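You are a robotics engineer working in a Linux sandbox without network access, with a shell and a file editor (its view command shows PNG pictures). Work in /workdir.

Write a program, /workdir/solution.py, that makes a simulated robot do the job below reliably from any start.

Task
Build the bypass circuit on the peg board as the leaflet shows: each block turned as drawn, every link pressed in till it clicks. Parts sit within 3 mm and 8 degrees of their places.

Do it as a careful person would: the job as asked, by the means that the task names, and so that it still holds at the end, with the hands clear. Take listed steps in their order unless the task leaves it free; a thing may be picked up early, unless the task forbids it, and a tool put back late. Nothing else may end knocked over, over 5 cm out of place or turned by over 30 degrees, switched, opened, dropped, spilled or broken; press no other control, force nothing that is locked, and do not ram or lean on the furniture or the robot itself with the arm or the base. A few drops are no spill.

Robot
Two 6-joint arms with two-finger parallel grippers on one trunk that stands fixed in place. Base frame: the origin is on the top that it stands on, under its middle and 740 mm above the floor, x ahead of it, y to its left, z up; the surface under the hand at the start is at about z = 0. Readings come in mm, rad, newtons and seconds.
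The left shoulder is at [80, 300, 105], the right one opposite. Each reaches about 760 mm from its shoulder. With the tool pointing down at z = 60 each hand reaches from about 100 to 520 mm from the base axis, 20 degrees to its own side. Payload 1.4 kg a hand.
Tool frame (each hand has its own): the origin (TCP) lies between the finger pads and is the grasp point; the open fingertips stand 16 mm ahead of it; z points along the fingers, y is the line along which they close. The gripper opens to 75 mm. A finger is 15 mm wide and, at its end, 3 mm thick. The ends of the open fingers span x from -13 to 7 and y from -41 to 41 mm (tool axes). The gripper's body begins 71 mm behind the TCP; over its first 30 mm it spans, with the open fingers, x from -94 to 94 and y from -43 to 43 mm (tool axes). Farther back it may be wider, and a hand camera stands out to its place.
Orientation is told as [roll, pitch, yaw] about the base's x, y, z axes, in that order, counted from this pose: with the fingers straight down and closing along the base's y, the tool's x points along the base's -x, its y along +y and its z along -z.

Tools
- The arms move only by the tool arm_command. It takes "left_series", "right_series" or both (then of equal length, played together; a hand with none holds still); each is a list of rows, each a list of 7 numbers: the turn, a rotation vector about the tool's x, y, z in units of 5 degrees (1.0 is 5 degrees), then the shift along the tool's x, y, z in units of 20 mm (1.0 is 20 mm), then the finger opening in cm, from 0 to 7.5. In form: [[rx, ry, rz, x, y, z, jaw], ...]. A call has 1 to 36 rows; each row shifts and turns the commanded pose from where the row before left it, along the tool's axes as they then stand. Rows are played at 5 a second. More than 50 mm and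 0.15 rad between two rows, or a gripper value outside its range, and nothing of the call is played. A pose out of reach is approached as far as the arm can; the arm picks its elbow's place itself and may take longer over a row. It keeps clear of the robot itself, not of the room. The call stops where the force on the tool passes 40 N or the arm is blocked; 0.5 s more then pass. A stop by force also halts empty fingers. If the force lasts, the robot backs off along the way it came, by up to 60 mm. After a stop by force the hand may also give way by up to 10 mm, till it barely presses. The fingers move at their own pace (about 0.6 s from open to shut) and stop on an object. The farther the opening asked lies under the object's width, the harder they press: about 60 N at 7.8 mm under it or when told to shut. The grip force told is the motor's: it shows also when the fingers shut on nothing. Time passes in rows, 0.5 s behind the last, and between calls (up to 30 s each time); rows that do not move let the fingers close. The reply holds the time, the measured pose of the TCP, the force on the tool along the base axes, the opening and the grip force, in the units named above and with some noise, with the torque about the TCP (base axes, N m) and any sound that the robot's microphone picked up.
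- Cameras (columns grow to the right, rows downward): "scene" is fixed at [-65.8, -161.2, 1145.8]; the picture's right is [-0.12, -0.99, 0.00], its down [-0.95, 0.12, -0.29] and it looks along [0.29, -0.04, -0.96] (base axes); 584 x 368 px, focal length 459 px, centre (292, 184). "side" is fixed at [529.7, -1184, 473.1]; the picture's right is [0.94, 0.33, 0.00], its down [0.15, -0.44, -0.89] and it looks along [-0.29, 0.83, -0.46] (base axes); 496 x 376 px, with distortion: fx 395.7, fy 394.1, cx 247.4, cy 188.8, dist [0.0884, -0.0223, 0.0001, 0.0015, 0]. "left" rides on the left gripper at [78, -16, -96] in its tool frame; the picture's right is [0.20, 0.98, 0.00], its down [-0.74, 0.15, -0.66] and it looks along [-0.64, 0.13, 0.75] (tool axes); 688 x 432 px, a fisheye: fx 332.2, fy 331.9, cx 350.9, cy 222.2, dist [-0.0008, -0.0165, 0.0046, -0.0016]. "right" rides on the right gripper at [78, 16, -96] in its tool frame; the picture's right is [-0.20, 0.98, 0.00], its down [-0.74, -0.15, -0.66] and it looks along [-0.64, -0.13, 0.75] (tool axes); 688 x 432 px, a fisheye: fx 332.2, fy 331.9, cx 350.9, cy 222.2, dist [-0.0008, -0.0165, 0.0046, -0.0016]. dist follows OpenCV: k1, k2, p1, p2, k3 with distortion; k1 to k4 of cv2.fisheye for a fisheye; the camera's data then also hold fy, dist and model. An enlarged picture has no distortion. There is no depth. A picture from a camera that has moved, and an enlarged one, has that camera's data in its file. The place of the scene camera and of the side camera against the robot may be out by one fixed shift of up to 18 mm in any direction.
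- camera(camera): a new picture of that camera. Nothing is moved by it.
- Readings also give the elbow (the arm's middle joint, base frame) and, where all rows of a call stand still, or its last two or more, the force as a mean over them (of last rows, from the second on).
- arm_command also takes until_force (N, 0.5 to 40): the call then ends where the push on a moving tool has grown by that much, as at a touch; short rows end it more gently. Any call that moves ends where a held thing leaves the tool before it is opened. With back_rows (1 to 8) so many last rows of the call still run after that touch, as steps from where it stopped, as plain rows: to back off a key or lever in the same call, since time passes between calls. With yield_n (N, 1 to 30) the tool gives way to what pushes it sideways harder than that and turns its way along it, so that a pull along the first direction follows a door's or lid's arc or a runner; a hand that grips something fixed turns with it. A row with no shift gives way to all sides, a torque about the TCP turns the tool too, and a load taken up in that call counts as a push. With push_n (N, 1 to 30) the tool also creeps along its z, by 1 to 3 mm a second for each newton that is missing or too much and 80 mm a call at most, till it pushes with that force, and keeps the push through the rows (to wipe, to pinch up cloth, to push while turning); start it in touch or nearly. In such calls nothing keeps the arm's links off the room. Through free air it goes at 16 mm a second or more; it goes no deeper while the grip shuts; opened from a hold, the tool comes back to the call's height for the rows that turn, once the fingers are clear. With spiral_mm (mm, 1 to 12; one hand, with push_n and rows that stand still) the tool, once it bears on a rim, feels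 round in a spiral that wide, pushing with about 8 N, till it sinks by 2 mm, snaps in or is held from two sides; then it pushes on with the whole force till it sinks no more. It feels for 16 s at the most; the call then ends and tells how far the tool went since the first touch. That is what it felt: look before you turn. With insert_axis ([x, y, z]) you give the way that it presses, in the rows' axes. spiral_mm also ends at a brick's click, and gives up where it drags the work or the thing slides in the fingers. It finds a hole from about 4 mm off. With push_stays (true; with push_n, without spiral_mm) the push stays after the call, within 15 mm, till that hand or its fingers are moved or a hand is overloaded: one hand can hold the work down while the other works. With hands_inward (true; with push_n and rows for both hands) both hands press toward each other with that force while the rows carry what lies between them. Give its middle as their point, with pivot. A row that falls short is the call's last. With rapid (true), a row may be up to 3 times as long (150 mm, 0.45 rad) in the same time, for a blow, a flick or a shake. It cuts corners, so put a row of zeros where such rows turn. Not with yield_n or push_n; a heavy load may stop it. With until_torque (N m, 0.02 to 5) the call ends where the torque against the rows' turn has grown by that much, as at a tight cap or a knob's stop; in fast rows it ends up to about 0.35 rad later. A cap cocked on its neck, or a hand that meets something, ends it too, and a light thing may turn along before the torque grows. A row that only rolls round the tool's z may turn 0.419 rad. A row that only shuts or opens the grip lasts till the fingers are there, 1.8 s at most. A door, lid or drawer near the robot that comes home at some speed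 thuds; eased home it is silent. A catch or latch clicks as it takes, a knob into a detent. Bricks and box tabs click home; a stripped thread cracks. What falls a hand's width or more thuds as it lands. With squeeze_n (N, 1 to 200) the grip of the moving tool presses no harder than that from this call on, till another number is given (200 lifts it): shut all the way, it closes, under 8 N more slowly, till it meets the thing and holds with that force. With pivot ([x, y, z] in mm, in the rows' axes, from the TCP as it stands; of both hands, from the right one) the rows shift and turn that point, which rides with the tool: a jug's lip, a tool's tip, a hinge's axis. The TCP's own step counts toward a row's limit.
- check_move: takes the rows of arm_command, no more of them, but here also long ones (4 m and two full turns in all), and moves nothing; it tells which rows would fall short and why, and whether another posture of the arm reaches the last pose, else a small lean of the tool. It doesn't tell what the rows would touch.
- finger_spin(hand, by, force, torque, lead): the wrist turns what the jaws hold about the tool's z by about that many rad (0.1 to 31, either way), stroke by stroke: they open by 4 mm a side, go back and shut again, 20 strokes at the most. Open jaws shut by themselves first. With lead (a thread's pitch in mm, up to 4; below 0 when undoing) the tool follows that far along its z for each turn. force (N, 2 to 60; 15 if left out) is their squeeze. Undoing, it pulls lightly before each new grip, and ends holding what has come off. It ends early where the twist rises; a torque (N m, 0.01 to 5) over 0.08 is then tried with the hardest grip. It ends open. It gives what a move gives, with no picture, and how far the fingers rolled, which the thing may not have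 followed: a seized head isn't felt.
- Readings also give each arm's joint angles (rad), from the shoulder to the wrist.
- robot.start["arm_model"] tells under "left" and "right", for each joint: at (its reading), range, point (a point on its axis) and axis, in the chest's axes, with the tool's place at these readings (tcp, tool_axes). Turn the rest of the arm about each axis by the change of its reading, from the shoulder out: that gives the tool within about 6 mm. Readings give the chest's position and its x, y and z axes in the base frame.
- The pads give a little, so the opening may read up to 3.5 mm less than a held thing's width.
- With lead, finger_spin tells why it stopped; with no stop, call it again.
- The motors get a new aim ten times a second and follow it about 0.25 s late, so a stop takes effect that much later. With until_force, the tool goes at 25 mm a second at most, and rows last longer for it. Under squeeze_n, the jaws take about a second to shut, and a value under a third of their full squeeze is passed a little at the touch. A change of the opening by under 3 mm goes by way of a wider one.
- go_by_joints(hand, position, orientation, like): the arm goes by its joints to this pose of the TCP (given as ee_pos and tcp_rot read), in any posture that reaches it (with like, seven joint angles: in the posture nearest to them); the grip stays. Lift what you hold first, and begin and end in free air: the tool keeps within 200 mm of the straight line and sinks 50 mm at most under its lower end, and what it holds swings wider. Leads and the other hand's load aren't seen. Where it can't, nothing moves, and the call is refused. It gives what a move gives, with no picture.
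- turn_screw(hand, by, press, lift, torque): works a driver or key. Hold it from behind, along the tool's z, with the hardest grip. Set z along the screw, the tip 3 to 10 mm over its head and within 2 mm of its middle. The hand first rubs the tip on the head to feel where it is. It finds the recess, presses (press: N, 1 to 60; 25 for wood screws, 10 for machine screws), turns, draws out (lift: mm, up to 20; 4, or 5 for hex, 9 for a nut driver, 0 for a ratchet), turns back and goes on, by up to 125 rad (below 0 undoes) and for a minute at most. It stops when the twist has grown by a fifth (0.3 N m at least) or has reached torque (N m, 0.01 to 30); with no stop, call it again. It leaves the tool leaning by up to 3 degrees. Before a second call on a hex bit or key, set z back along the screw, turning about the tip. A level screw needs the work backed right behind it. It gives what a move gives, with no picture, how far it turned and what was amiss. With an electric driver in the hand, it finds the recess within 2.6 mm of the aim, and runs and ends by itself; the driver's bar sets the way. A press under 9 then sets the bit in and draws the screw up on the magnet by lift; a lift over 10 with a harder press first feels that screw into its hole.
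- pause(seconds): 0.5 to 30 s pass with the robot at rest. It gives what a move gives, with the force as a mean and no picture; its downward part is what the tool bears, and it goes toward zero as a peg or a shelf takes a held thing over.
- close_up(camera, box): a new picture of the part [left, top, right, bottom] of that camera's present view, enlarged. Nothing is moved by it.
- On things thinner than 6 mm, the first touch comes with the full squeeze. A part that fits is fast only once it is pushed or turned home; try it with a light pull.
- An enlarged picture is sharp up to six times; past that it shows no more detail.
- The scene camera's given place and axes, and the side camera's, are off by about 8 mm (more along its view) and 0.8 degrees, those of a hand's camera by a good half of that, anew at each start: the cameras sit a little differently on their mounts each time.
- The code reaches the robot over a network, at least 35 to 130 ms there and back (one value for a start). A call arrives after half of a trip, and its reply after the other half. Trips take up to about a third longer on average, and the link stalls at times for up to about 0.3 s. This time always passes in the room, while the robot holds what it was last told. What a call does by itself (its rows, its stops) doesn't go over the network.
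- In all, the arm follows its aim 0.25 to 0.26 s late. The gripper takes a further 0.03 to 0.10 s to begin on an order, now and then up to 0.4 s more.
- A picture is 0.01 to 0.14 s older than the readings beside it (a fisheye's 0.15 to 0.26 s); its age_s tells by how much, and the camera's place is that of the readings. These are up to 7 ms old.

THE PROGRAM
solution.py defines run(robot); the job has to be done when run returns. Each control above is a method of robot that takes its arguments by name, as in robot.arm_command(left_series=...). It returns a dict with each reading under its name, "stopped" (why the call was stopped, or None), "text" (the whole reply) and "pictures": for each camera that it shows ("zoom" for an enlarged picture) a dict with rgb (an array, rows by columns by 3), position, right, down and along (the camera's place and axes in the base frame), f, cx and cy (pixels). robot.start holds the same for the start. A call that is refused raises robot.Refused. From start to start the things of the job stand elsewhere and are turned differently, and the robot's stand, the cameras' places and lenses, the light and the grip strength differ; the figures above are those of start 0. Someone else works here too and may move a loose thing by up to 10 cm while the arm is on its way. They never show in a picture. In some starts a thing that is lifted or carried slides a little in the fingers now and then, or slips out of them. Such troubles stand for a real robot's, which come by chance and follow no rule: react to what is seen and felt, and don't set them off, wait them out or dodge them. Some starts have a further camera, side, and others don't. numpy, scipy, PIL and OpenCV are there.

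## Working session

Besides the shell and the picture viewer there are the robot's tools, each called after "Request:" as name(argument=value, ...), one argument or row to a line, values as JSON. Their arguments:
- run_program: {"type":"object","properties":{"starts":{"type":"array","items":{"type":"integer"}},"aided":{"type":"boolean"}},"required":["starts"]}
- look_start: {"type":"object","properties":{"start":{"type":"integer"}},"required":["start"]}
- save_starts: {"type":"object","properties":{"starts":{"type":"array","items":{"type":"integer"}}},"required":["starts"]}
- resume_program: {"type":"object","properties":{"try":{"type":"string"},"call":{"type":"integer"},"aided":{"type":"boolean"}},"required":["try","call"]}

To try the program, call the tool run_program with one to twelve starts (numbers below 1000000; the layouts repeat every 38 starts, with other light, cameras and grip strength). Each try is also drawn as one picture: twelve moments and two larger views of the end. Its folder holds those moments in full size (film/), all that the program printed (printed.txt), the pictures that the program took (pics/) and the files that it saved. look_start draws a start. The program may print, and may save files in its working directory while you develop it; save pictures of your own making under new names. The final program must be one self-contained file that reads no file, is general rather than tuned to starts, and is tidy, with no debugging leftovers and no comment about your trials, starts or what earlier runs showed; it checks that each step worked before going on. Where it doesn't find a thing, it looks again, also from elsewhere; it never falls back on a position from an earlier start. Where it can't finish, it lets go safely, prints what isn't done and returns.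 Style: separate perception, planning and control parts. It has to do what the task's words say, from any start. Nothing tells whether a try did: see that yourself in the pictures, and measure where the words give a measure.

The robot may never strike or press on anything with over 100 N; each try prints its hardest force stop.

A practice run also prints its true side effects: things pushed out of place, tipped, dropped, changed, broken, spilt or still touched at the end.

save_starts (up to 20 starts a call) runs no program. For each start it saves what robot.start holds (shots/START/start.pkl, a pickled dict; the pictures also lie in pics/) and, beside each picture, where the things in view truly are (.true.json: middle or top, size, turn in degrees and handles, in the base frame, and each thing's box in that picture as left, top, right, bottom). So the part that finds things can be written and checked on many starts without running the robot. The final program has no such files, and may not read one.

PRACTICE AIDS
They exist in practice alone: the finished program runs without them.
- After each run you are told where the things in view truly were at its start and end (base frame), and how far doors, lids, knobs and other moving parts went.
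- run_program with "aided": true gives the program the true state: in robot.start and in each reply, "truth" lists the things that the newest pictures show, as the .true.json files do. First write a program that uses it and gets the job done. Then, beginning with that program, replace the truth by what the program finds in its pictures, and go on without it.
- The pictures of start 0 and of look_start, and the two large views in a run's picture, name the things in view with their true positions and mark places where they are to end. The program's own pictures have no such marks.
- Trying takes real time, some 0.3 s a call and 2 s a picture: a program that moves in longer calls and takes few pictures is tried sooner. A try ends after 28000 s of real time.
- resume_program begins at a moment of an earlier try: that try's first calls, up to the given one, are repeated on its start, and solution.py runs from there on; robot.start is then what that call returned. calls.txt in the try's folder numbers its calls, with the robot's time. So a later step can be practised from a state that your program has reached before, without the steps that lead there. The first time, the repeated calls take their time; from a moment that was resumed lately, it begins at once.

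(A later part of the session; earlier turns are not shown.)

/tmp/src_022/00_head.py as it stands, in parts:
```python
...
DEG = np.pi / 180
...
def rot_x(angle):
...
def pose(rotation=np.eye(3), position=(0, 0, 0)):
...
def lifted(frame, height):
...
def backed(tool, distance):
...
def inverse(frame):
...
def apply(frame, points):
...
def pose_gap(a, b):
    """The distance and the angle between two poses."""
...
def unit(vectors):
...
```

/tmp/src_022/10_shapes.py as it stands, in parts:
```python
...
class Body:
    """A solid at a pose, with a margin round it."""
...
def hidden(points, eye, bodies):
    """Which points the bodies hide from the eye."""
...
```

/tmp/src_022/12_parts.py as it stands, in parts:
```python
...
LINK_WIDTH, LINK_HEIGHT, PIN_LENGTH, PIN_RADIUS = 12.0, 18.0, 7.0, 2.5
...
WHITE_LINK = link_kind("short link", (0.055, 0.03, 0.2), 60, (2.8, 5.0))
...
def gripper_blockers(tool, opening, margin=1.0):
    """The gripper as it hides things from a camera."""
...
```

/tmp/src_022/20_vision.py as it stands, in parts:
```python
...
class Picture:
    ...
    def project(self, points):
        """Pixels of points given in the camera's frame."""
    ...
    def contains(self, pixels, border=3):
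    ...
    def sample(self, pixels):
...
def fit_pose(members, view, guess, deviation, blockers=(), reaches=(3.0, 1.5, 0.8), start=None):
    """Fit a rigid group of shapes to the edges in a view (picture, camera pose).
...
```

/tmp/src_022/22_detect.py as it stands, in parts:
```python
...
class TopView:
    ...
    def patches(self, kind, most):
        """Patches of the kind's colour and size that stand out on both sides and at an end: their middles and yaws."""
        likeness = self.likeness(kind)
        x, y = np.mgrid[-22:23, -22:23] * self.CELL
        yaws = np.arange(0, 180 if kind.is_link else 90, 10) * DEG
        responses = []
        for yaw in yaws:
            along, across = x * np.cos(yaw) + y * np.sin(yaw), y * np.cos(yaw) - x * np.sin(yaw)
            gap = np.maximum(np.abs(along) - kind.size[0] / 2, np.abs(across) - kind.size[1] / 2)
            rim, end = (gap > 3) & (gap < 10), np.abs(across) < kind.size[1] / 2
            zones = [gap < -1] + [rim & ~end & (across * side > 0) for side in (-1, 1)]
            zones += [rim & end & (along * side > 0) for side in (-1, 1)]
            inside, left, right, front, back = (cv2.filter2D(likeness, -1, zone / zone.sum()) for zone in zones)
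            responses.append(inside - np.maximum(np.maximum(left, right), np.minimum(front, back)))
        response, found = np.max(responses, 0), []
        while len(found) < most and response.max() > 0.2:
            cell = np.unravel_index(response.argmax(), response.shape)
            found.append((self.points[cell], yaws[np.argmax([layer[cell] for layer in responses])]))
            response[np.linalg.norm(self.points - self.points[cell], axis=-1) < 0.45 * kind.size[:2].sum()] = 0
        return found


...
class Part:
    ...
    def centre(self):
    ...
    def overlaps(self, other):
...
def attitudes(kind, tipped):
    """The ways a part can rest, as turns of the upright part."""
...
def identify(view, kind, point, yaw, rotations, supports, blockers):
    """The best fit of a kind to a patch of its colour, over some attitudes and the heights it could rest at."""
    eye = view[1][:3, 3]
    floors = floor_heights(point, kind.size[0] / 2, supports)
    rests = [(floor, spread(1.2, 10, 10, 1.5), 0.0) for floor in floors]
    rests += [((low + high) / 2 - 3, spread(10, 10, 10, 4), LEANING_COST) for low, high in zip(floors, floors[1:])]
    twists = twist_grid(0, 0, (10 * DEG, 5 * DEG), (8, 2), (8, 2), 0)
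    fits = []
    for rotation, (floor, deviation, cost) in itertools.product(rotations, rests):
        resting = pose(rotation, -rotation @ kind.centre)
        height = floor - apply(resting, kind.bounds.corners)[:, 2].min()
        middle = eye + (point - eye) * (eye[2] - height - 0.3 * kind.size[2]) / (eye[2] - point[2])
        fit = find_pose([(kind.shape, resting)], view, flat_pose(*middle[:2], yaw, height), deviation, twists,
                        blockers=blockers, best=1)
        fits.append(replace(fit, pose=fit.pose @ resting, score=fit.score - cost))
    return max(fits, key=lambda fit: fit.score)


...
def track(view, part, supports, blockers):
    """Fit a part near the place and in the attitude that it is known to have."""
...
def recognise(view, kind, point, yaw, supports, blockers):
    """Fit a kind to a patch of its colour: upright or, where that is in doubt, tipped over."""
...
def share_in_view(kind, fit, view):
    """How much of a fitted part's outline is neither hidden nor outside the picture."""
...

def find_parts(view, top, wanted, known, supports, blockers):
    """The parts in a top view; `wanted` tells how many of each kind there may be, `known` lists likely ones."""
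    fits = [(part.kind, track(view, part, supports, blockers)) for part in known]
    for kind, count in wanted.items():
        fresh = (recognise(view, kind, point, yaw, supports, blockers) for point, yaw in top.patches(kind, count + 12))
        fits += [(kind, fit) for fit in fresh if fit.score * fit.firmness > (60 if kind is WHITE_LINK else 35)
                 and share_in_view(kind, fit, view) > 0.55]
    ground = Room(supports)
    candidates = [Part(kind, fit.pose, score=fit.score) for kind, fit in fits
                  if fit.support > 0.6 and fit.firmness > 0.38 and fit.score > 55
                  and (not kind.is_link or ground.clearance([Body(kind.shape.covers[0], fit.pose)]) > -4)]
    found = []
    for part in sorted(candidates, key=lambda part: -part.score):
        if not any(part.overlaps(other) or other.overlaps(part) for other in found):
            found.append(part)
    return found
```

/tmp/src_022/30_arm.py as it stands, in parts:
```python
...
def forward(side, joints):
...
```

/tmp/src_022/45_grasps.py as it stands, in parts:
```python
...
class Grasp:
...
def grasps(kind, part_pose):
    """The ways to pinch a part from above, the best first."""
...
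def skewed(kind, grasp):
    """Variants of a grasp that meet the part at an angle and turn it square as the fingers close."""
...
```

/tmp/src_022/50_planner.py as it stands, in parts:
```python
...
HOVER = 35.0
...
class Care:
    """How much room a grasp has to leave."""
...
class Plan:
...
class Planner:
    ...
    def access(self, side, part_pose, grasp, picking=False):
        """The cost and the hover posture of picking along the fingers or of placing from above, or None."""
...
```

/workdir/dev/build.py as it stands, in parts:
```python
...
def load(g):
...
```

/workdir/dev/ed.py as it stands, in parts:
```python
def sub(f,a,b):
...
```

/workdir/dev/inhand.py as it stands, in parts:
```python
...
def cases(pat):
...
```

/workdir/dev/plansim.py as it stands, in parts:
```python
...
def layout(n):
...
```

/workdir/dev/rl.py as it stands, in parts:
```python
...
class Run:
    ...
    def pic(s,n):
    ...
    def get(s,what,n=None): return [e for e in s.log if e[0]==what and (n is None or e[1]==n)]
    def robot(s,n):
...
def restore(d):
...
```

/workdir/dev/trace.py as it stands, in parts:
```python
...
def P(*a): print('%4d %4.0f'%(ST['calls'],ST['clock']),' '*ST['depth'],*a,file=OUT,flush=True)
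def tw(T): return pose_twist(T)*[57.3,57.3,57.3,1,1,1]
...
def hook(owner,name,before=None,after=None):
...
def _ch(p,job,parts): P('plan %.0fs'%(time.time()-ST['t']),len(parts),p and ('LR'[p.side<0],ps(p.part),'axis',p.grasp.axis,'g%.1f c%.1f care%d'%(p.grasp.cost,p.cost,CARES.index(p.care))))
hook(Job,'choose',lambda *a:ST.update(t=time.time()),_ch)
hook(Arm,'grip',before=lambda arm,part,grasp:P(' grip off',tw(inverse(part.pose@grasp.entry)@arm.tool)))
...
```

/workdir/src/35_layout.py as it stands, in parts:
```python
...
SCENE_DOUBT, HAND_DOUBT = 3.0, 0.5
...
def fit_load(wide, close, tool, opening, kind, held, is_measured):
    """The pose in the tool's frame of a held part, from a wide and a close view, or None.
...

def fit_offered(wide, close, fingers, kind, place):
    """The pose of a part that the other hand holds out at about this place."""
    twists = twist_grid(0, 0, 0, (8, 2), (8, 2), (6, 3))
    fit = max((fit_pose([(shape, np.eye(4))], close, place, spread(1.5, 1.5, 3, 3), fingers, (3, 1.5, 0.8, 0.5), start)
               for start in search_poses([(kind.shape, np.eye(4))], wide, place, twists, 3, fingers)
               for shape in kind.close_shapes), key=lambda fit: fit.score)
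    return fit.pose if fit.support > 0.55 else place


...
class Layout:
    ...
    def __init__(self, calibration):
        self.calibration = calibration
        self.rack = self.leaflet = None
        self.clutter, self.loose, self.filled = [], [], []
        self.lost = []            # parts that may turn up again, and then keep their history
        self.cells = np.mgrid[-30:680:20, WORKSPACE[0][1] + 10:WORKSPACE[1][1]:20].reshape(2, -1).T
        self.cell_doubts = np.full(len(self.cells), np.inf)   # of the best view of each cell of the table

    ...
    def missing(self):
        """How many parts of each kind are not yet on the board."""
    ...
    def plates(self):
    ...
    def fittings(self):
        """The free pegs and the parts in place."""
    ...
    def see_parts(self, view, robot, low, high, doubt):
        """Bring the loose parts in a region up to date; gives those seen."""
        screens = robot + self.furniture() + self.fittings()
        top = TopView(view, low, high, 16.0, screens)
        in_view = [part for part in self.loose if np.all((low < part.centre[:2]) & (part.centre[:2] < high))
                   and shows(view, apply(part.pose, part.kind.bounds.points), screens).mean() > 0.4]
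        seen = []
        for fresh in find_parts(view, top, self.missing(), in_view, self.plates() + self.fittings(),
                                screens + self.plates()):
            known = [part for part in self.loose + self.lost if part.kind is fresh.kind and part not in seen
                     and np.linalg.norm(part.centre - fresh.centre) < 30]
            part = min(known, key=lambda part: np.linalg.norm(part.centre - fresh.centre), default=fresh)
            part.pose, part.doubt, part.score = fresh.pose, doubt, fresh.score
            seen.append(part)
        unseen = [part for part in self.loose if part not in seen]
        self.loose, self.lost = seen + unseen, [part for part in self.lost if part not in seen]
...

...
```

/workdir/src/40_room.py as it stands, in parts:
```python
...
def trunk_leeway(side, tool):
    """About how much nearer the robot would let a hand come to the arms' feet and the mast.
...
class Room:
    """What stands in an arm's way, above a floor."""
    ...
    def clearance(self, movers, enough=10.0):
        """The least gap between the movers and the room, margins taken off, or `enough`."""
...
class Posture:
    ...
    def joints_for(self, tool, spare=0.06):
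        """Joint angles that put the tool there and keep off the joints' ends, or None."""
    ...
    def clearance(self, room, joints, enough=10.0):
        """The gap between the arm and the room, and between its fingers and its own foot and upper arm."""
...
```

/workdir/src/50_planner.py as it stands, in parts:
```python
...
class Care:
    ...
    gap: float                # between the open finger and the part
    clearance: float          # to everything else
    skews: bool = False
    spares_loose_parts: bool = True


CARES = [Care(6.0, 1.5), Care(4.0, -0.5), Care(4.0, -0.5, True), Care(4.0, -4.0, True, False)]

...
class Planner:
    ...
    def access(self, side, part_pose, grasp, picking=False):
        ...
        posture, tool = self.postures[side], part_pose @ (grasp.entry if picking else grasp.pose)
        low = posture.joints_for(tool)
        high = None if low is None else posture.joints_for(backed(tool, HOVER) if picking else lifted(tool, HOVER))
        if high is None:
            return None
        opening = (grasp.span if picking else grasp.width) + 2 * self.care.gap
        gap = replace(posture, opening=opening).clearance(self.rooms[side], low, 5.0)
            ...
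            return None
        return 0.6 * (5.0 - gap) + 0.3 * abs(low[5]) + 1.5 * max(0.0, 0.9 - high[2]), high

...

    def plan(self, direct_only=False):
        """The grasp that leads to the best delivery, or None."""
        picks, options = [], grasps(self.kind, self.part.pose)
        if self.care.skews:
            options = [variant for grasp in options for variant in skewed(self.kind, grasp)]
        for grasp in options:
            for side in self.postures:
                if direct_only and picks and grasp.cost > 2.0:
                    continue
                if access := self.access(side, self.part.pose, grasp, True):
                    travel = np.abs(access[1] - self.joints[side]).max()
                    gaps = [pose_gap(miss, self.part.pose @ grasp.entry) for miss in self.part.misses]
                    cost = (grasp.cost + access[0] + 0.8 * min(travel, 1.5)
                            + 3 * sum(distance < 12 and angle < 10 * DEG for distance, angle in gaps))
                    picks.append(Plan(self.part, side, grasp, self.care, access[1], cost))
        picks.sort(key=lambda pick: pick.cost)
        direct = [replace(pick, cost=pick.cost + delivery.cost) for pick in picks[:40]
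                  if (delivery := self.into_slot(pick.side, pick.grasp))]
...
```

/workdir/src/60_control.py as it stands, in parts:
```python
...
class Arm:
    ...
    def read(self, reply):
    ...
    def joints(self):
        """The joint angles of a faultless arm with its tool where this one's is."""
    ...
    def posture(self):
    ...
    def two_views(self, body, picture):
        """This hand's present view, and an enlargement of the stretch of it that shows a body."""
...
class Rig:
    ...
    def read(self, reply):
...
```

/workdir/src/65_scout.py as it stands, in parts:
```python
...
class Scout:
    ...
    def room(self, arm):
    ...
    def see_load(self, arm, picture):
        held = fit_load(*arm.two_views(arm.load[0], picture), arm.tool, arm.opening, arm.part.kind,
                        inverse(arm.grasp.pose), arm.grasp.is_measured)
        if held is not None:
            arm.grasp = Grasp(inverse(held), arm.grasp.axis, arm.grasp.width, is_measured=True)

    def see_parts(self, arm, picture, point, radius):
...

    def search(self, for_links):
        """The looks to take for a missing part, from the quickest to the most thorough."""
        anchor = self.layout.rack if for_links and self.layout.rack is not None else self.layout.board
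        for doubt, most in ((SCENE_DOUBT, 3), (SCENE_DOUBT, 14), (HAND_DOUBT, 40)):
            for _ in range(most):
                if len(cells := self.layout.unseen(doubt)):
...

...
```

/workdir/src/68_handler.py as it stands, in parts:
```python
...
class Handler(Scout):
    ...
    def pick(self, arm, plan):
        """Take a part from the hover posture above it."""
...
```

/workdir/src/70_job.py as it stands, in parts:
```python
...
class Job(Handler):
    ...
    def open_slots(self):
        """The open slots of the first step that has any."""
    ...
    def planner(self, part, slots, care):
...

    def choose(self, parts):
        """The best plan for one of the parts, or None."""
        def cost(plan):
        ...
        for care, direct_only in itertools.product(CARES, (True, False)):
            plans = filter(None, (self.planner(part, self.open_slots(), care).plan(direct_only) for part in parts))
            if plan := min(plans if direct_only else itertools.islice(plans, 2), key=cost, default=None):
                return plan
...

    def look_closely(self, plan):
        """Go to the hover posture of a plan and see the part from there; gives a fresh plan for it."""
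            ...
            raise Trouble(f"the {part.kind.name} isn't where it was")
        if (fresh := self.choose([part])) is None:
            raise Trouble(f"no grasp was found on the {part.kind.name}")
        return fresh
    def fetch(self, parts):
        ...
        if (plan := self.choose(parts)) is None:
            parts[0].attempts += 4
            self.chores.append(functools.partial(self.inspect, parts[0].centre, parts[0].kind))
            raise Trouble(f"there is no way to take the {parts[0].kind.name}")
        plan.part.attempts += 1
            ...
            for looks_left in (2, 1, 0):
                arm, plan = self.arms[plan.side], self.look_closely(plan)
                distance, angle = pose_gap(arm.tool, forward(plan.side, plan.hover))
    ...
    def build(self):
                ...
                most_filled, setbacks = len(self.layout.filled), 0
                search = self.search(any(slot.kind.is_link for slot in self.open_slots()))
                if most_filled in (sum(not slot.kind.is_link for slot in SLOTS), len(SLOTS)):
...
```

```bash
cd /workdir/dev; export OMP_NUM_THREADS=1; cat > /tmp/d7.py <<'EOF'
import sys; sys.path.insert(0,'/workdir/dev')
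from inhand import *
def pin_contrast(view,kind,T,blockers):
    picture,camera=view; half=(kind.size[0]-LINK_WIDTH)/2; out=[]
    for x in (-half,half):
        axis=apply(T,[(x,0,z) for z in np.arange(1.5,6.1,.5)])
        across=unit(np.cross(T[:3,2],axis[0]-camera[:3,3]))
        pts=axis[:,None]+np.array([-4.2,-3.6,-1.6,-.8,0,.8,1.6,3.6,4.2])[:,None]*across
        vis=~hidden(pts.reshape(-1,3),camera[:3,3],[*blockers,Body(kind.shape.covers[0],T,.5)]).reshape(pts.shape[:2]).any(1)
        px=picture.project(apply(inverse(camera),pts)); vis&=picture.contains(px).all(1)
        if vis.sum()<2: continue
        c=np.log(picture.sample(px[vis])+5); d=np.abs(c[:,2:7,None]-c[:,None,[0,1,7,8]]).max(-1).min(-1).max(-1); out.append(np.median(d)*100)
    return max(out,default=-1)
A=[]
for name,n,k,wide,close,tool,op,held,prior in cases('02[1-3]'):
    fing=gripper_blockers(tool,op,.7); S=[]
    for q in range(4):
        h=held@pose(rot_x(q*np.pi/2),k.centre-rot_x(q*np.pi/2)@k.centre)
        f=max((fit_pose([(s,h)],close,tool,np.array([.8*DEG,4*DEG,.8*DEG,4,.5,4]),fing,(1.5,.8,.6,.4,.3,.3)) for s in k.close_shapes),key=lambda f:f.score); S.append((f.support*100,pin_contrast(close,k,f.pose@h,fing)))
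    S=np.array(S); up=-held[2,2]>.6; A.append((up,np.abs(held[1,:3]).argmax(),S))
    if not up or S[1:,1].max()>10 or S[1:,0].max()>S[0,0]-3: print(name[2:],n,k.name[:3],'axis',np.abs(held[1,:3]).argmax(),'pins to',-held[:3,2]*10,S[:,0],S[:,1])
print(len(A))
EOF
time python3 /tmp/d7.py
```

```text
1_start11 831 sho axis 2 pins to [-0. 10. -0.] [92. 67. 81. 46.] [55. -1.  3.  2.]
1_start11 855 sho axis 0 pins to [ 0. -0. 10.] [92. 85. 70. 75.] [-1. -1. 12.  4.]
1_start11 916 lon axis 0 pins to [4. 0. 9.] [92. 78. 80. 90.] [50.  5.  3. -1.]
1_start17 235 lon axis 0 pins to [ 0.  0. 10.] [92. 90. 80. 83.] [-1. -1. 20. 20.]
1_start17 263 sho axis 2 pins to [  0. -10.   0.] [97. 57. 82. 48.] [18. -1.  1.  7.]
1_start17 286 sho axis 0 pins to [ 0.  0. 10.] [94. 85. 77. 76.] [-1. -1. 19.  6.]
1_start17 862 sho axis 0 pins to [ -2.  -0. -10.] [90. 89. 86. 76.] [50. -1. -1.  4.]
1_start3 668 lon axis 1 pins to [7. 0. 7.] [86. 68. 67. 76.] [31. 23. 47. 32.]
1_start3 766 sho axis 1 pins to [ -0.  -0. -10.] [90. 68. 94. 66.] [54.  2. -1.  3.]
1_start3 790 sho axis 0 pins to [-0.  0. 10.] [93. 77. 78. 85.] [-1.  3. 18. -1.]
1_start3 824 sho axis 2 pins to [-0. 10.  0.] [92. 63. 76. 50.] [58. -1.  2.  2.]
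1_start3 847 sho axis 0 pins to [ 0. -0. 10.] [98. 86. 81. 80.] [-1. -1. 17. 57.]
1_start3 914 sho axis 2 pins to [-0. 10.  0.] [96. 62. 83. 49.] [84. -1.  1.  3.]
1_start3 939 sho axis 0 pins to [ 0.  0. 10.] [96. 88. 77. 76.] [-1. -1. 25.  9.]
1_start9 724 lon axis 2 pins to [  0. -10.   0.] [86. 54. 71. 69.] [51. 44. 10.  2.]
1_start9 768 lon axis 2 pins to [  0. -10.  -0.] [95. 54. 85. 63.] [48.  2.  2. -1.]
1_start9 811 lon axis 2 pins to [  0. -10.   0.] [96. 59. 83. 70.] [57.  3.  1. -1.]
1_start9 855 lon axis 2 pins to [  0. -10.   0.] [96. 53. 87. 64.] [42.  6.  2. -1.]
1_start9 899 lon axis 2 pins to [  0. -10.  -0.] [96. 54. 85. 68.] [40.  4.  2. -1.]
1_start9 943 lon axis 2 pins to [  0. -10.  -0.] [95. 51. 85. 63.] [41.  5.  1. -1.]
1_start9 987 lon axis 2 pins to [  0. -10.   0.] [96. 62. 85. 74.] [55.  4.  1. -1.]
1_start9 1055 lon axis 0 pins to [10. -0. -0.] [87. 79. 91. 87.] [39. 36. -1. -1.]
1_start9 1095 lon axis 1 pins to [ 3. -0. 10.] [95. 71. 82. 72.] [ -1.   3.   6. 108.]
2_start0 723 lon axis 0 pins to [7. 0. 7.] [98. 79. 87. 88.] [ 24.   6. 100.  -1.]
2_start10 680 lon axis 1 pins to [ 3. -0. 10.] [94. 68. 77. 72.] [-1.  1. 14.  7.]
2_start10 806 lon axis 2 pins to [ 0. 10. -0.] [95. 79. 86. 69.] [23. -1.  1.  9.]
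2_start10 828 lon axis 0 pins to [ 1.  0. 10.] [93. 88. 80. 81.] [-1. -1. 22. 25.]
2_start10 891 sho axis 1 pins to [ 5. -0.  8.] [92. 67. 68. 76.] [22. 29. 15.  9.]
2_start14 212 lon axis 2 pins to [ 0. 10.  0.] [97. 50. 85. 62.] [81.  7.  1. -1.]
2_start14 236 lon axis 0 pins to [ 0.  0. 10.] [92. 84. 80. 88.] [-1. 49. 15. -1.]
2_start14 629 lon axis 1 pins to [ 0. -0. 10.] [93. 70. 79. 72.] [-1.  2. 13.  1.]
2_start14 689 sho axis 1 pins to [ 5. -0.  9.] [89. 68. 73. 60.] [-1.  2.  3. 37.]
2_start14 795 lon axis 1 pins to [  0.   0. -10.] [88. 77. 91. 76.] [163.   2.  -1.   6.]
2_start14 819 lon axis 0 pins to [-0. -0. 10.] [89. 79. 79. 85.] [-1. 22. 40. 44.]
2_start14 879 sho axis 0 pins to [ -2.  -0. -10.] [84. 82. 82. 69.] [50. -1. -1.  3.]
2_start14 987 lon axis 1 pins to [6. 0. 8.] [88. 57. 76. 65.] [13. 21. 34.  6.]
2_start8 263 sho axis 2 pins to [  0. -10.   0.] [81. 85. 84. 67.] [13. -1. 20.  3.]
2_start8 286 sho axis 0 pins to [ 1. -0. 10.] [91. 92. 81. 79.] [-1. -1. 17.  1.]
2_start8 785 sho axis 2 pins to [  0. -10.   0.] [88. 53. 79. 64.] [12.  6.  2. -1.]
2_start8 810 sho axis 0 pins to [ 1.  0. 10.] [98. 79. 79. 88.] [-1. 14. 15. -1.]
2_start8 846 sho axis 0 pins to [10.  0.  0.] [80. 81. 81. 68.] [65. -1. -1. 22.]
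2_start8 868 sho axis 1 pins to [ 3.  0. 10.] [91. 72. 72. 71.] [-1. 22.  3. 47.]
2_start8 925 sho axis 2 pins to [-0. 10.  0.] [93. 50. 80. 62.] [100.  11.   1.  -1.]
2_start8 949 sho axis 0 pins to [ 1.  0. 10.] [97. 77. 77. 88.] [-1.  5. 17. -1.]
2_start8 980 sho axis 2 pins to [  0. -10.  -0.] [90. 76. 82. 62.] [34. -1.  1.  3.]
2_start8 1003 sho axis 0 pins to [ 1.  0. 10.] [99. 87. 79. 77.] [-1. -1. 15.  2.]
3_start12 604 lon axis 1 pins to [ 3. -0. 10.] [93. 68. 74. 72.] [-1.  1. 11.  3.]
3_start13 545 lon axis 1 pins to [ 5. -0.  9.] [91. 72. 75. 71.] [19.  2. 12.  4.]
3_start13 772 sho axis 1 pins to [ 7. -0.  7.] [92. 74. 76. 81.] [24. 10. 17.  4.]
3_start15 583 sho axis 1 pins to [5. 0. 9.] [90. 66. 70. 72.] [-1. 22.  8.  5.]
3_start15 649 lon axis 1 pins to [ 5. -0.  9.] [91. 62. 78. 69.] [-1.  8. 12. 10.]
3_start15 681 sho axis 0 pins to [10.  0. -3.] [92. 76. 96. 89.] [41. 31. -1. -1.]
3_start15 742 lon axis 0 pins to [-5. -0.  9.] [99. 83. 88. 84.] [-1.  1. 19.  2.]
3_start15 814 lon axis 0 pins to [ -1.  -0. -10.] [84. 77. 86. 84.] [81. 15. -1. -1.]
3_start15 839 lon axis 1 pins to [ 0. -0. 10.] [95. 60. 80. 59.] [-1.  1. 20.  2.]
3_start19 616 lon axis 1 pins to [ 2.  0. 10.] [91. 69. 75. 69.] [-1.  1. 11.  1.]
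3_start19 783 sho axis 0 pins to [10. -0. -3.] [85. 72. 91. 83.] [23. 14. -1. -1.]
3_start19 808 sho axis 1 pins to [5. 0. 9.] [83. 60. 64. 58.] [-1.  2.  3. 10.]
3_start19 841 sho axis 1 pins to [ 0. -0. 10.] [73. 94. 55. 80.] [-1. 65.  1.  2.]
3_start19 905 sho axis 2 pins to [ 0. 10.  0.] [91. 42. 77. 57.] [76.  6.  1. -1.]
3_start19 929 sho axis 0 pins to [ 1.  0. 10.] [97. 79. 77. 89.] [-1.  4. 23. -1.]
181
real	0m15.685s
user	0m15.438s
sys	0m0.240s
```

```bash
cd /workdir/dev; export OMP_NUM_THREADS=1; cat scenes.py; cat > /tmp/e3.py <<'EOF'
import sys; sys.path.insert(0,'/workdir/dev')
from ed import sub
# in-hand attitude
sub('35','''def fit_offered(''','''def held_attitude(close, tool, opening, kind, held):
    """A held link's pose in the tool's frame, rolled by quarters if its pins plainly stand out another way."""
    fingers, deviation = gripper_blockers(tool, opening, 0.7), np.array([0.8 * DEG, 4 * DEG, 0.8 * DEG, 4, 0.5, 4])
    rolls = [held @ pose(roll, kind.centre - roll @ kind.centre) for roll in [np.eye(3), *attitudes(kind, True)]]
    fits = [max((fit_pose([(shape, rolled)], close, tool, deviation, fingers, (1.5, 0.8, 0.6, 0.4, 0.3, 0.3))
                 for shape in kind.close_shapes), key=lambda fit: fit.score) for rolled in rolls]
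    best = int(np.argmax([fit.score for fit in fits]))
    return inverse(tool) @ fits[best].pose @ rolls[best] if fits[best].support > fits[0].support + 0.08 else held


def fit_offered(''')
sub('65','''        held = fit_load(*arm.two_views(arm.load[0], picture), arm.tool, arm.opening, arm.part.kind,
                        inverse(arm.grasp.pose), arm.grasp.is_measured)
        if held is not None:
            arm.grasp = Grasp(inverse(held), arm.grasp.axis, arm.grasp.width, is_measured=True)
''','''        """Measure how the held part sits in the hand."""
        (wide, close), part, grasp = arm.two_views(arm.load[0], picture), arm.part, arm.grasp
        held = fit_load(wide, close, arm.tool, arm.opening, part.kind, inverse(grasp.pose), grasp.is_measured)
        if held is None:
            return
        if part.kind.is_link and not grasp.is_measured:
            held = held_attitude(close, arm.tool, arm.opening, part.kind, held)
            part.pose = part.pose @ grasp.pose @ held
        arm.grasp = Grasp(inverse(held), int(np.argmax(np.abs(held[1, :3]))), grasp.width, is_measured=True)
''')
# leeway
sub('50','''    clearance: float          # to everything else
''','''    clearance: float          # to everything else
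    leeway: float             # before the robot itself bars the move
''')
sub('50','''CARES = [Care(6.0, 1.5), Care(4.0, -0.5), Care(4.0, -0.5, True), Care(4.0, -4.0, True, False)]''',
'''CARES = [Care(6.0, 1.5, 12.0), Care(4.0, -0.5, 6.0), Care(4.0, -0.5, 0.0, True), Care(4.0, -4.0, -8.0, True, False)]''')
sub('50','''        low = posture.joints_for(tool)
        high = None if low is None else posture.joints_for(backed(tool, HOVER) if picking else lifted(tool, HOVER))
        if high is None:
            return None
''','''        hover = backed(tool, HOVER) if picking else lifted(tool, HOVER)
        if (low := posture.joints_for(tool)) is None or (high := posture.joints_for(hover)) is None:
            return None
        leeway = min(20.0, trunk_leeway(side, tool), trunk_leeway(side, hover))
        if leeway < self.care.leeway:
            return None
''')
sub('50','''        return 0.6 * (5.0 - gap) + 0.3 * abs(low[5]) + 1.5 * max(0.0, 0.9 - high[2]), high''',
'''        return 0.6 * (5.0 - gap) + 0.15 * (20.0 - leeway) + 0.3 * abs(low[5]) + 1.5 * max(0.0, 0.9 - high[2]), high''')
sub('50','''    def plan(self, direct_only=False):
        """The grasp that leads to the best delivery, or None."""
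        picks, options = [], grasps(self.kind, self.part.pose)
        if self.care.skews:
            options = [variant for grasp in options for variant in skewed(self.kind, grasp)]
        for grasp in options:
            for side in self.postures:
                if direct_only and picks and grasp.cost > 2.0:
                    continue
                if access := self.access(side, self.part.pose, grasp, True):
                    travel = np.abs(access[1] - self.joints[side]).max()
                    gaps = [pose_gap(miss, self.part.pose @ grasp.entry) for miss in self.part.misses]
                    cost = (grasp.cost + access[0] + 0.8 * min(travel, 1.5)
                            + 3 * sum(distance < 12 and angle < 10 * DEG for distance, angle in gaps))
                    picks.append(Plan(self.part, side, grasp, self.care, access[1], cost))
        picks.sort(key=lambda pick: pick.cost)
''','''    def picks(self, sides, plain_only):
        """Plans to pick the part up, the best first.  A grasp that failed twice is left out."""
        picks, options = [], grasps(self.kind, self.part.pose)
        if self.care.skews:
            options = [variant for grasp in options for variant in skewed(self.kind, grasp)]
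        for grasp, side in itertools.product(options, sides):
            gaps = [pose_gap(miss, self.part.pose @ grasp.entry) for miss in self.part.misses]
            misses = sum(distance < 12 and angle < 10 * DEG for distance, angle in gaps)
            if misses >= 2 or (plain_only and picks and grasp.cost > 2.0):
                continue
            if access := self.access(side, self.part.pose, grasp, True):
                travel = np.abs(access[1] - self.joints[side]).max()
                cost = grasp.cost + access[0] + 0.8 * min(travel, 1.5) + 3 * misses
                picks.append(Plan(self.part, side, grasp, self.care, access[1], cost))
        return sorted(picks, key=lambda pick: pick.cost)

    def plan(self, sides, direct_only):
        """The grasp by one of these hands that leads to the best delivery, or None."""
        picks = self.picks(sides, direct_only)
''')
sub('40','''        if joints is not None and posture.clearance(room, joints, clearance) >= clearance \\
                and not hidden((target - 40 * sight)[None], eye, room.bodies)[0]:''','''        if (joints is not None and trunk_leeway(posture.side, forward(posture.side, joints)) > 15
                and posture.clearance(room, joints, clearance) >= clearance
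                and not hidden((target - 40 * sight)[None], eye, room.bodies)[0]):''')
sub('70','''    def choose(self, parts):
        """The best plan for one of the parts, or None."""''','''    def choose(self, parts, sides=(1, -1)):
        """The best plan for one of the parts and one of the hands, or None."""''')
sub('70','''            plans = filter(None, (self.planner(part, self.open_slots(), care).plan(direct_only) for part in parts))
''','''            planners = (self.planner(part, self.open_slots(), care) for part in parts)
            plans = filter(None, (planner.plan(sides, direct_only) for planner in planners))
''')
sub('70','''    def look_closely(self, plan):''','''    def look_closely(self, plan, keeps_hand):''')
sub('70','''        if (fresh := self.choose([part])) is None:
''','''        fresh = (keeps_hand and self.choose([part], [arm.side])) or self.choose([part])
        if fresh is None:
''')
sub('70','''self.look_closely(plan)''','''self.look_closely(plan, looks_left < 2)''')
sub('70','''            parts[0].attempts += 4
''','''            parts[0].attempts += 4
            parts[0].misses.clear()
''')
# hints
sub('22','''its colour and size that stand out on both sides and at an end: their middles and yaws.''' .replace('its colour','the kind\'s colour'),'''the kind's colour and size that stand out on both sides and at an end: middle, yaw, strength.''')
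sub('22','''            found.append((self.points[cell], yaws[np.argmax([layer[cell] for layer in responses])]))''','''            found.append((self.points[cell], yaws[np.argmax([layer[cell] for layer in responses])], response[cell]))''')
s=open('/workdir/src/22_detect.py').read(); a=s.index('def find_parts(')
s=s[:a]+'''def find_parts(view, top, wanted, known, supports, blockers):
    """The parts in a top view, and hints of further ones: clear patches of a part's colour that don't fit its shape.

    `wanted` tells how many of each kind there may be, `known` lists likely ones.
    """
    fits, hints = [(part.kind, track(view, part, supports, blockers)) for part in known], []
    for kind, count in wanted.items():
        for point, yaw, strength in top.patches(kind, count + 12):
            fit = recognise(view, kind, point, yaw, supports, blockers)
            if fit.score * fit.firmness > (60 if kind is WHITE_LINK else 35) and share_in_view(kind, fit, view) > 0.55:
                fits.append((kind, fit))
            if strength > 0.4 and fit.support > 0.45:
                hints.append(Part(kind, fit.pose, score=min(strength, 0.7) * fit.support))
    ground = Room(supports)
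    candidates = [Part(kind, fit.pose, score=fit.score) for kind, fit in fits
                  if fit.support > 0.6 and fit.firmness > 0.38 and fit.score > 55
                  and (not kind.is_link or ground.clearance([Body(kind.shape.covers[0], fit.pose)]) > -4)]
    found = []
    for part in sorted(candidates + hints, key=lambda part: -part.score):
        if not any(part.overlaps(other) or other.overlaps(part) for other in found):
            found.append(part)
    return [part for part in found if part in candidates], [part for part in found if part in hints]


'''
open('/workdir/src/22_detect.py','w').write(s)
sub('35','''        seen = []
        for fresh in find_parts(view, top, self.missing(), in_view, self.plates() + self.fittings(),
                                screens + self.plates()):
''','''        found, hints = find_parts(view, top, self.missing(), in_view, self.plates() + self.fittings(),
                                  screens + self.plates())
        if doubt == SCENE_DOUBT:
            self.hints = hints
        seen = []
        for fresh in found:
''')
sub('35','''        self.cells = np.mgrid''','''        self.hints = []           # what the scene camera could not quite make out as parts, the likeliest first
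        self.cells = np.mgrid''')
sub('65','''    def search(self, for_links):
        """The looks to take for a missing part, from the quickest to the most thorough."""
        anchor = self.layout.rack if for_links and self.layout.rack is not None else self.layout.board
        for doubt, most in ((SCENE_DOUBT, 3), (SCENE_DOUBT, 14), (HAND_DOUBT, 40)):
''','''    def search(self, kinds):
        """The looks to take for a missing part of these kinds, from the quickest to the most thorough."""
        for_links = any(kind.is_link for kind in kinds)
        anchor = self.layout.rack if for_links and self.layout.rack is not None else self.layout.board
        for doubt, most in ((SCENE_DOUBT, 2), (SCENE_DOUBT, 14), (HAND_DOUBT, 40)):
            for hint in [hint for hint in self.layout.hints if hint.kind in kinds][:most]:
                self.layout.hints.remove(hint)
                yield functools.partial(self.inspect, hint.centre, hint.kind)
''')
sub('70','''self.search(any(slot.kind.is_link for slot in self.open_slots()))''','''self.search({slot.kind for slot in self.open_slots()})''')
sub('/workdir/dev/trace.py',"hook(Job,'choose',lambda *a:ST.update(t=time.time()),_ch)","hook(Job,'choose',lambda *a:ST.update(t=time.time()),lambda p,job,parts,*a:_ch(p,job,parts))\nhook(globals(),'held_attitude',after=lambda r,c,t,o,k,held:r is held or P(' ROLLED',tw(inverse(held)@r)))")
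EOF
python3 /tmp/e3.py; python3 build.py trace.py; python3 lint.py; grep -n "plan(" *.py | grep -v "^trace"; cat > hints.py <<'EOF'
from rl import *
import os
for d in sorted(glob.glob(f'/workdir/runs/{sys.argv[1]}*')):
    if not os.path.exists(d+'/log.pkl'): continue
    r=Run(d[14:]); e=r.get('before')[0]; n=e[1]; L=restore(e[5]); S=L.see_parts((r.pic(n),e[2]),r.robot(n),e[3],e[4],e[6])
    print(d[14:],len(S),[f'{h.kind.name[:3]}({h.centre[0]:.0f},{h.centre[1]:.0f}) {h.score:.2f}' for h in L.hints],{k.name[:3]:c-sum(p.kind is k for p in S) for k,c in L.missing().items() if c!=sum(p.kind is k for p in S)},flush=True)
EOF
(python3 hints.py '02[12]' > /tmp/h1.txt &  python3 hints.py 023 > /tmp/h2.txt; wait); cat /tmp/h1.txt /tmp/h2.txt
```

```text
# scene detection against truth; also writes /tmp/lay{n}.pkl
from rl import *
big=pickle.load(open('/tmp/big2.pkl','rb'))
for n in map(int,sys.argv[1:]):
    t0=time.time(); p=scene(n); cam,B,Rk,Lf,off=big[n]; X=inverse(levelled(off)); cam=X@cam; T=truth(n); B=X@levelled(B)
    C=Calibration(); C.state[:3]=B[0,3],B[1,3],yaw_of(B); L=Layout(C); v=(p,cam)
    arms=[b for s in (1,-1) for b in arm_bodies(s,np.array([2.3*s,.1,1.6,1.44,0,0]),75)]
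    L.see_fixed_things(v,arms); t1=time.time(); seen=L.see_parts(v,arms,*WORKSPACE,3.); bad=[]; red=0; t2=time.time()
    top=TopView(v,*WORKSPACE,16.,arms+L.furniture())
    for q in seen:
        k=q.kind; c=q.centre; m=[t for t in T if t['name']==k.name and np.hypot(*(c[:2]-t['centre'][:2]))<12]
        if m:
            t=m[0]; T.remove(t); dy=wrap(yaw_of(q.pose)-t['yaw']*DEG-np.pi*(k is TEE),k.period)/DEG
            ta='up' if t['tilt']<30 else 'lie' if t['tilt']<150 else 'down'
            if abs(dy)>6 or ta!=att(q.pose): bad.append(ps(q)+f' YAW{dy:.0f} {ta}')
        elif k is RED_LINK: red+=1
        else: bad.append(ps(q))
    print(n,'%.0f+%.0fs'%(t1-t0,t2-t1),L.rack is not None,L.leaflet is not None,len(L.clutter),'red',red,'BAD',*bad,'MISS',*[(t['name'][:3],t['centre'][:2],round(float(top.share_shown(np.array(t['centre']),25)),2)) for t in T],flush=True)
    pickle.dump(dict(state=C.state,cov=C.covariance,rack=L.rack,leaflet=L.leaflet,clutter=[b.solid.corners for b in L.clutter],loose=[(q.kind.name,q.pose,3.,q.score) for q in seen],filled=[],cell_doubts=L.cell_doubts),open(f'/tmp/lay{n}.pkl','wb'))
2480 lines
undefined []
unused ['KINDS', 'PAD_MIDDLE', 'run']
self attrs []
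long [374, 494, 1155, 1317, 1618, 1926]
plansim.py:27:                        plan=Planner(L,p,slots,J,care).plan(direct)
021_start11 19 ['sho(551,-73) 0.52', 'lon(199,-317) 0.44', 'sho(342,-125) 0.40', 'sho(275,-146) 0.38', 'sho(282,-347) 0.32', 'sho(446,-349) 0.27'] {'lon': 1}
021_start17 19 ['sho(372,177) 0.61', 'sho(535,45) 0.57', 'sho(524,202) 0.57', 'sho(538,-171) 0.55', 'sho(526,161) 0.55', 'sho(230,0) 0.54', 'sho(534,105) 0.53', 'sen(77,-252) 0.47', 'sho(534,-57) 0.47', 'sho(259,158) 0.45', 'sho(539,-112) 0.35'] {'sho': 1}
021_start3 20 ['sho(492,192) 0.50', 'sho(484,246) 0.50', 'sho(502,33) 0.49', 'sen(32,-272) 0.47', 'sho(257,249) 0.43', 'sho(447,41) 0.36', 'sho(448,136) 0.35'] {}
021_start9 20 ['sho(447,-355) 0.36', 'sho(249,-154) 0.35', 'sho(263,-369) 0.34'] {}
022_start0 19 ['sho(556,-463) 0.61', 'sho(517,-91) 0.55', 'sho(264,-251) 0.40', 'sho(282,-475) 0.33'] {'lon': 1}
022_start10 19 ['sho(565,-166) 0.60', 'sho(558,126) 0.55', 'sho(544,199) 0.50', 'sho(259,158) 0.46', 'sho(549,79) 0.44'] {'elb': 1}
022_start14 20 ['sho(576,-406) 0.59', 'sho(567,-40) 0.53', 'sho(570,-187) 0.50', 'sho(569,-109) 0.49', 'sho(267,-149) 0.43', 'sho(577,-273) 0.38', 'sho(291,-367) 0.37', 'sho(565,-228) 0.33'] {}
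022_start8 20 ['sho(533,-153) 0.63', 'sho(254,-155) 0.40'] {}
023_start12 19 ['lon(372,-553) 0.43', 'sho(637,-585) 0.35', 'sho(-48,-42) 0.33', 'sho(267,-1) 0.32', 'sho(289,-219) 0.31', 'sho(337,14) 0.29', 'sho(448,10) 0.26'] {'lon': 1}
023_start13 21 ['sho(549,-373) 0.59', 'sho(548,-44) 0.57', 'sho(550,-189) 0.56', 'sen(90,254) 0.49', 'sho(279,-157) 0.43', 'sho(540,-164) 0.28'] {'sho': -1}
023_start15 20 ['sho(556,-10) 0.54', 'sho(548,-166) 0.52', 'sho(568,208) 0.51', 'sho(263,149) 0.49', 'sho(566,60) 0.49', 'sho(565,112) 0.47'] {}
023_start19 20 ['sho(555,-72) 0.58', 'sho(560,168) 0.57', 'sho(550,-168) 0.56', 'sho(558,109) 0.54', 'sho(560,-10) 0.54', 'sho(553,52) 0.43', 'sen(79,263) 0.42', 'sho(267,42) 0.42'] {}
```

```bash
cd /workdir; sed -i 's/\.plan(direct)/.plan((1,-1),direct)/' dev/plansim.py; cp -r src /tmp/src_025; cd dev; export OMP_NUM_THREADS=1; timeout 300 python3 plansim.py 12 2>&1 | tail -8 | cut -c1-250
```

```text
12 19 2s/1s L(2) L(2) L L(4) R L L L(2) L(2) R(2) R R R R R R R R L(2)>L 
```

Request:
run_program(
  starts=[12,1,4,5],
  aided=true,
)

```text
start 12: the program ran to its end; ended at 1617 s after 990 calls; force stops 0; side effects: none; picture: runs/025_start12/film.png
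truly, at the start (base frame, mm): inlet block middle [33.0, 108.0, 9.0], turned -130.0 degrees; outlet block middle [385.0, 277.0, 9.0], turned 59.0 degrees; tee block middle [279.0, 143.0, 9.0], turned -159.0 degrees; tee block middle [526.0, 159.0, 9.0], turned 9.0 degrees; coil block middle [118.0, 51.0, 9.0], turned 136.0 degrees; sensor block middle [401.0, 153.0, 9.0], turned -83.0 degrees; elbow block middle [366.0, 85.0, 9.0], turned -43.0 degrees; elbow block middle [535.0, 252.0, 9.0], turned -11.0 degrees; elbow block middle [261.0, 273.0, 9.0], turned -172.0 degrees; elbow block middle [481.0, 83.0, 9.0], turned 112.0 degrees; short link middle [134.0, -36.0, 9.0], turned 8.0 degrees; short link middle [497.0, -425.0, 9.0], turned 95.0 degrees; short link middle [204.0, -203.0, 9.0], turned -12.0 degrees; short link middle [287.0, -264.0, 9.0], turned -16.0 degrees; short link middle [517.0, -504.0, 9.0], turned -91.0 degrees; short link middle [120.0, -219.0, 9.0], turned -63.0 degrees
truly, at the end (base frame, mm): inlet block middle [360.0, -10.0, 21.0], turned -90.0 degrees; outlet block middle [360.0, -130.0, 21.0], turned -90.0 degrees; tee block middle [360.0, -190.0, 21.0], turned -90.0 degrees; tee block middle [360.0, -70.0, 21.0], turned -90.0 degrees; coil block middle [432.0, -130.0, 21.0], turned 90.0 degrees; sensor block middle [288.0, -130.0, 21.0], turned 90.0 degrees; elbow block middle [288.0, -70.0, 21.0], turned -90.0 degrees; elbow block middle [432.0, -190.0, 21.0], turned 90.0 degrees; elbow block middle [288.0, -190.0, 21.0], turned 0.0 degrees; elbow block middle [432.0, -70.0, 21.0], turned -180.0 degrees; short link middle [432.0, -160.0, 32.0], turned 90.0 degrees; short link middle [360.0, -160.0, 32.0], turned 90.0 degrees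; short link middle [288.0, -100.0, 32.0], turned 90.0 degrees; short link middle [360.0, -40.0, 32.0], turned 90.0 degrees; short link middle [288.0, -160.0, 32.0], turned -90.0 degrees; short link middle [432.0, -100.0, 32.0], turned -90.0 degrees
Trouble: the sensor block isn't where it was.
Trouble: the long link at (36, -90) on the board didn't go in.
Trouble: the long link slipped in the right hand.
The circuit is built.

start 1: the program ran to its end; ended at 1597 s after 968 calls; force stops 0; side effects: none; picture: runs/025_start1/film.png
truly, at the start (base frame, mm): inlet block middle [193.0, 249.0, 9.0], turned -162.0 degrees; outlet block middle [75.0, 468.0, 9.0], turned -83.0 degrees; tee block middle [437.0, 435.0, 9.0], turned -163.0 degrees; tee block middle [265.0, 650.0, 9.0], turned 141.0 degrees; coil block middle [323.0, 530.0, 9.0], turned 43.0 degrees; sensor block middle [177.0, 323.0, 9.0], turned -22.0 degrees; elbow block middle [361.0, 436.0, 9.0], turned 104.0 degrees; elbow block middle [145.0, 587.0, 9.0], turned 179.0 degrees; elbow block middle [195.0, 466.0, 9.0], turned 16.0 degrees; elbow block middle [383.0, 634.0, 9.0], turned 69.0 degrees; short link middle [293.0, 100.0, 9.0], turned 35.0 degrees; short link middle [176.0, -98.0, 9.0], turned -173.0 degrees; short link middle [348.0, -206.0, 9.0], turned 57.0 degrees; short link middle [413.0, -155.0, 9.0], turned -92.0 degrees; short link middle [187.0, 16.0, 9.0], turned -31.0 degrees; short link middle [585.0, 11.0, 9.0], turned -105.0 degrees
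truly, at the end (base frame, mm): inlet block middle [360.0, 340.0, 21.0], turned -90.0 degrees; outlet block middle [360.0, 220.0, 21.0], turned -90.0 degrees; tee block middle [360.0, 280.0, 21.0], turned -90.0 degrees; tee block middle [360.0, 160.0, 21.0], turned -90.0 degrees; coil block middle [432.0, 220.0, 21.0], turned -90.0 degrees; sensor block middle [288.0, 220.0, 21.0], turned -90.0 degrees; elbow block middle [288.0, 160.0, 21.0], turned 0.0 degrees; elbow block middle [432.0, 280.0, 21.0], turned 179.0 degrees; elbow block middle [288.0, 280.0, 21.0], turned -90.0 degrees; elbow block middle [432.0, 160.0, 21.0], turned 90.0 degrees; short link middle [288.0, 190.0, 32.0], turned 90.0 degrees; short link middle [360.0, 190.0, 32.0], turned -90.0 degrees; short link middle [432.0, 250.0, 32.0], turned 90.0 degrees; short link middle [432.0, 190.0, 32.0], turned -90.0 degrees; short link middle [288.0, 250.0, 32.0], turned -90.0 degrees; short link middle [360.0, 310.0, 32.0], turned -90.0 degrees
Trouble: the long link slipped in the right hand.
Trouble: the short link isn't where it was.
Trouble: the short link slipped in the right hand.
The circuit is built.

start 4: the program ran to its end; ended at 1151 s after 817 calls; force stops 1, the hardest at 40 N; side effects: none; picture: runs/025_start4/film.png
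truly, at the start (base frame, mm): inlet block middle [216.0, -312.0, 9.0], turned 7.0 degrees; outlet block middle [381.0, -123.0, 9.0], turned -78.0 degrees; tee block middle [202.0, -197.0, 9.0], turned 107.0 degrees; tee block middle [285.0, -174.0, 9.0], turned -160.0 degrees; coil block middle [48.0, -164.0, 9.0], turned 139.0 degrees; sensor block middle [335.0, 21.0, 9.0], turned 39.0 degrees; elbow block middle [68.0, -86.0, 9.0], turned 25.0 degrees; elbow block middle [132.0, 64.0, 9.0], turned 81.0 degrees; elbow block middle [315.0, -61.0, 9.0], turned 61.0 degrees; elbow block middle [516.0, -77.0, 9.0], turned 100.0 degrees; short link middle [346.0, -801.0, 9.0], turned 86.0 degrees; short link middle [112.0, -464.0, 9.0], turned 81.0 degrees; short link middle [559.0, -683.0, 9.0], turned -2.0 degrees; short link middle [141.0, -398.0, 9.0], turned -122.0 degrees; short link middle [189.0, -523.0, 9.0], turned 66.0 degrees; short link middle [109.0, -573.0, 9.0], turned 76.0 degrees
truly, at the end (base frame, mm): inlet block middle [360.0, -260.0, 21.0], turned -89.0 degrees; outlet block middle [360.0, -380.0, 21.0], turned -90.0 degrees; tee block middle [360.0, -440.0, 21.0], turned -90.0 degrees; tee block middle [360.0, -320.0, 21.0], turned -90.0 degrees; coil block middle [432.0, -380.0, 21.0], turned 90.0 degrees; sensor block middle [288.0, -380.0, 21.0], turned -90.0 degrees; elbow block middle [432.0, -320.0, 21.0], turned 180.0 degrees; elbow block middle [288.0, -320.0, 21.0], turned -90.0 degrees; elbow block middle [288.0, -440.0, 21.0], turned 0.0 degrees; elbow block middle [432.0, -440.0, 21.0], turned 90.0 degrees; short link middle [432.0, -410.0, 32.0], turned 90.0 degrees; short link middle [360.0, -410.0, 32.0], turned 90.0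 degrees; short link middle [432.0, -350.0, 32.0], turned -90.0 degrees; short link middle [288.0, -350.0, 32.0], turned 90.0 degrees; short link middle [288.0, -410.0, 32.0], turned 90.0 degrees; short link middle [360.0, -290.0, 32.0], turned -90.0 degrees
The circuit is built.

start 5: the program ran to its end; ended at 2018 s after 1202 calls; force stops 0; side effects: none; picture: runs/025_start5/film.png
truly, at the start (base frame, mm): inlet block middle [493.0, 350.0, 9.0], turned -25.0 degrees; outlet block middle [155.0, 385.0, 9.0], turned 132.0 degrees; tee block middle [232.0, 213.0, 9.0], turned -23.0 degrees; tee block middle [218.0, 129.0, 9.0], turned 147.0 degrees; coil block middle [468.0, 282.0, 9.0], turned -177.0 degrees; sensor block middle [475.0, 123.0, 9.0], turned 57.0 degrees; elbow block middle [364.0, 229.0, 9.0], turned -14.0 degrees; elbow block middle [129.0, 141.0, 9.0], turned 83.0 degrees; elbow block middle [554.0, 252.0, 9.0], turned -74.0 degrees; elbow block middle [335.0, 391.0, 9.0], turned -60.0 degrees; short link middle [238.0, 31.0, 6.0], turned -123.0 degrees; short link middle [155.0, 10.0, 9.0], turned 104.0 degrees; short link middle [479.0, -181.0, 9.0], turned 120.0 degrees; short link middle [178.0, -356.0, 9.0], turned -42.0 degrees; short link middle [166.0, -217.0, 9.0], turned 29.0 degrees; short link middle [163.0, -441.0, 9.0], turned -37.0 degrees
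truly, at the end (base frame, mm): inlet block middle [360.0, 40.0, 21.0], turned -90.0 degrees; outlet block middle [360.0, -80.0, 21.0], turned -90.0 degrees; tee block middle [360.0, -140.0, 21.0], turned -90.0 degrees; tee block middle [360.0, -20.0, 21.0], turned -89.0 degrees; coil block middle [432.0, -80.0, 21.0], turned 90.0 degrees; sensor block middle [288.0, -80.0, 21.0], turned 90.0 degrees; elbow block middle [288.0, -20.0, 21.0], turned -91.0 degrees; elbow block middle [432.0, -140.0, 21.0], turned 90.0 degrees; elbow block middle [432.0, -20.0, 21.0], turned 180.0 degrees; elbow block middle [288.0, -140.0, 21.0], turned 0.0 degrees; short link middle [360.0, 10.0, 32.0], turned -90.0 degrees; short link middle [288.0, -110.0, 32.0], turned 90.0 degrees; short link middle [360.0, -110.0, 32.0], turned 90.0 degrees; short link middle [432.0, -50.0, 32.0], turned -90.0 degrees; short link middle [288.0, -50.0, 32.0], turned 90.0 degrees; short link middle [432.0, -110.0, 32.0], turned -90.0 degrees
Trouble: the short link slipped in the right hand.
Trouble: the short link isn't where it was.
Trouble: the short link slipped in the right hand.
Trouble: the short link at (72, 0) on the board didn't go in.
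The circuit is built.
```

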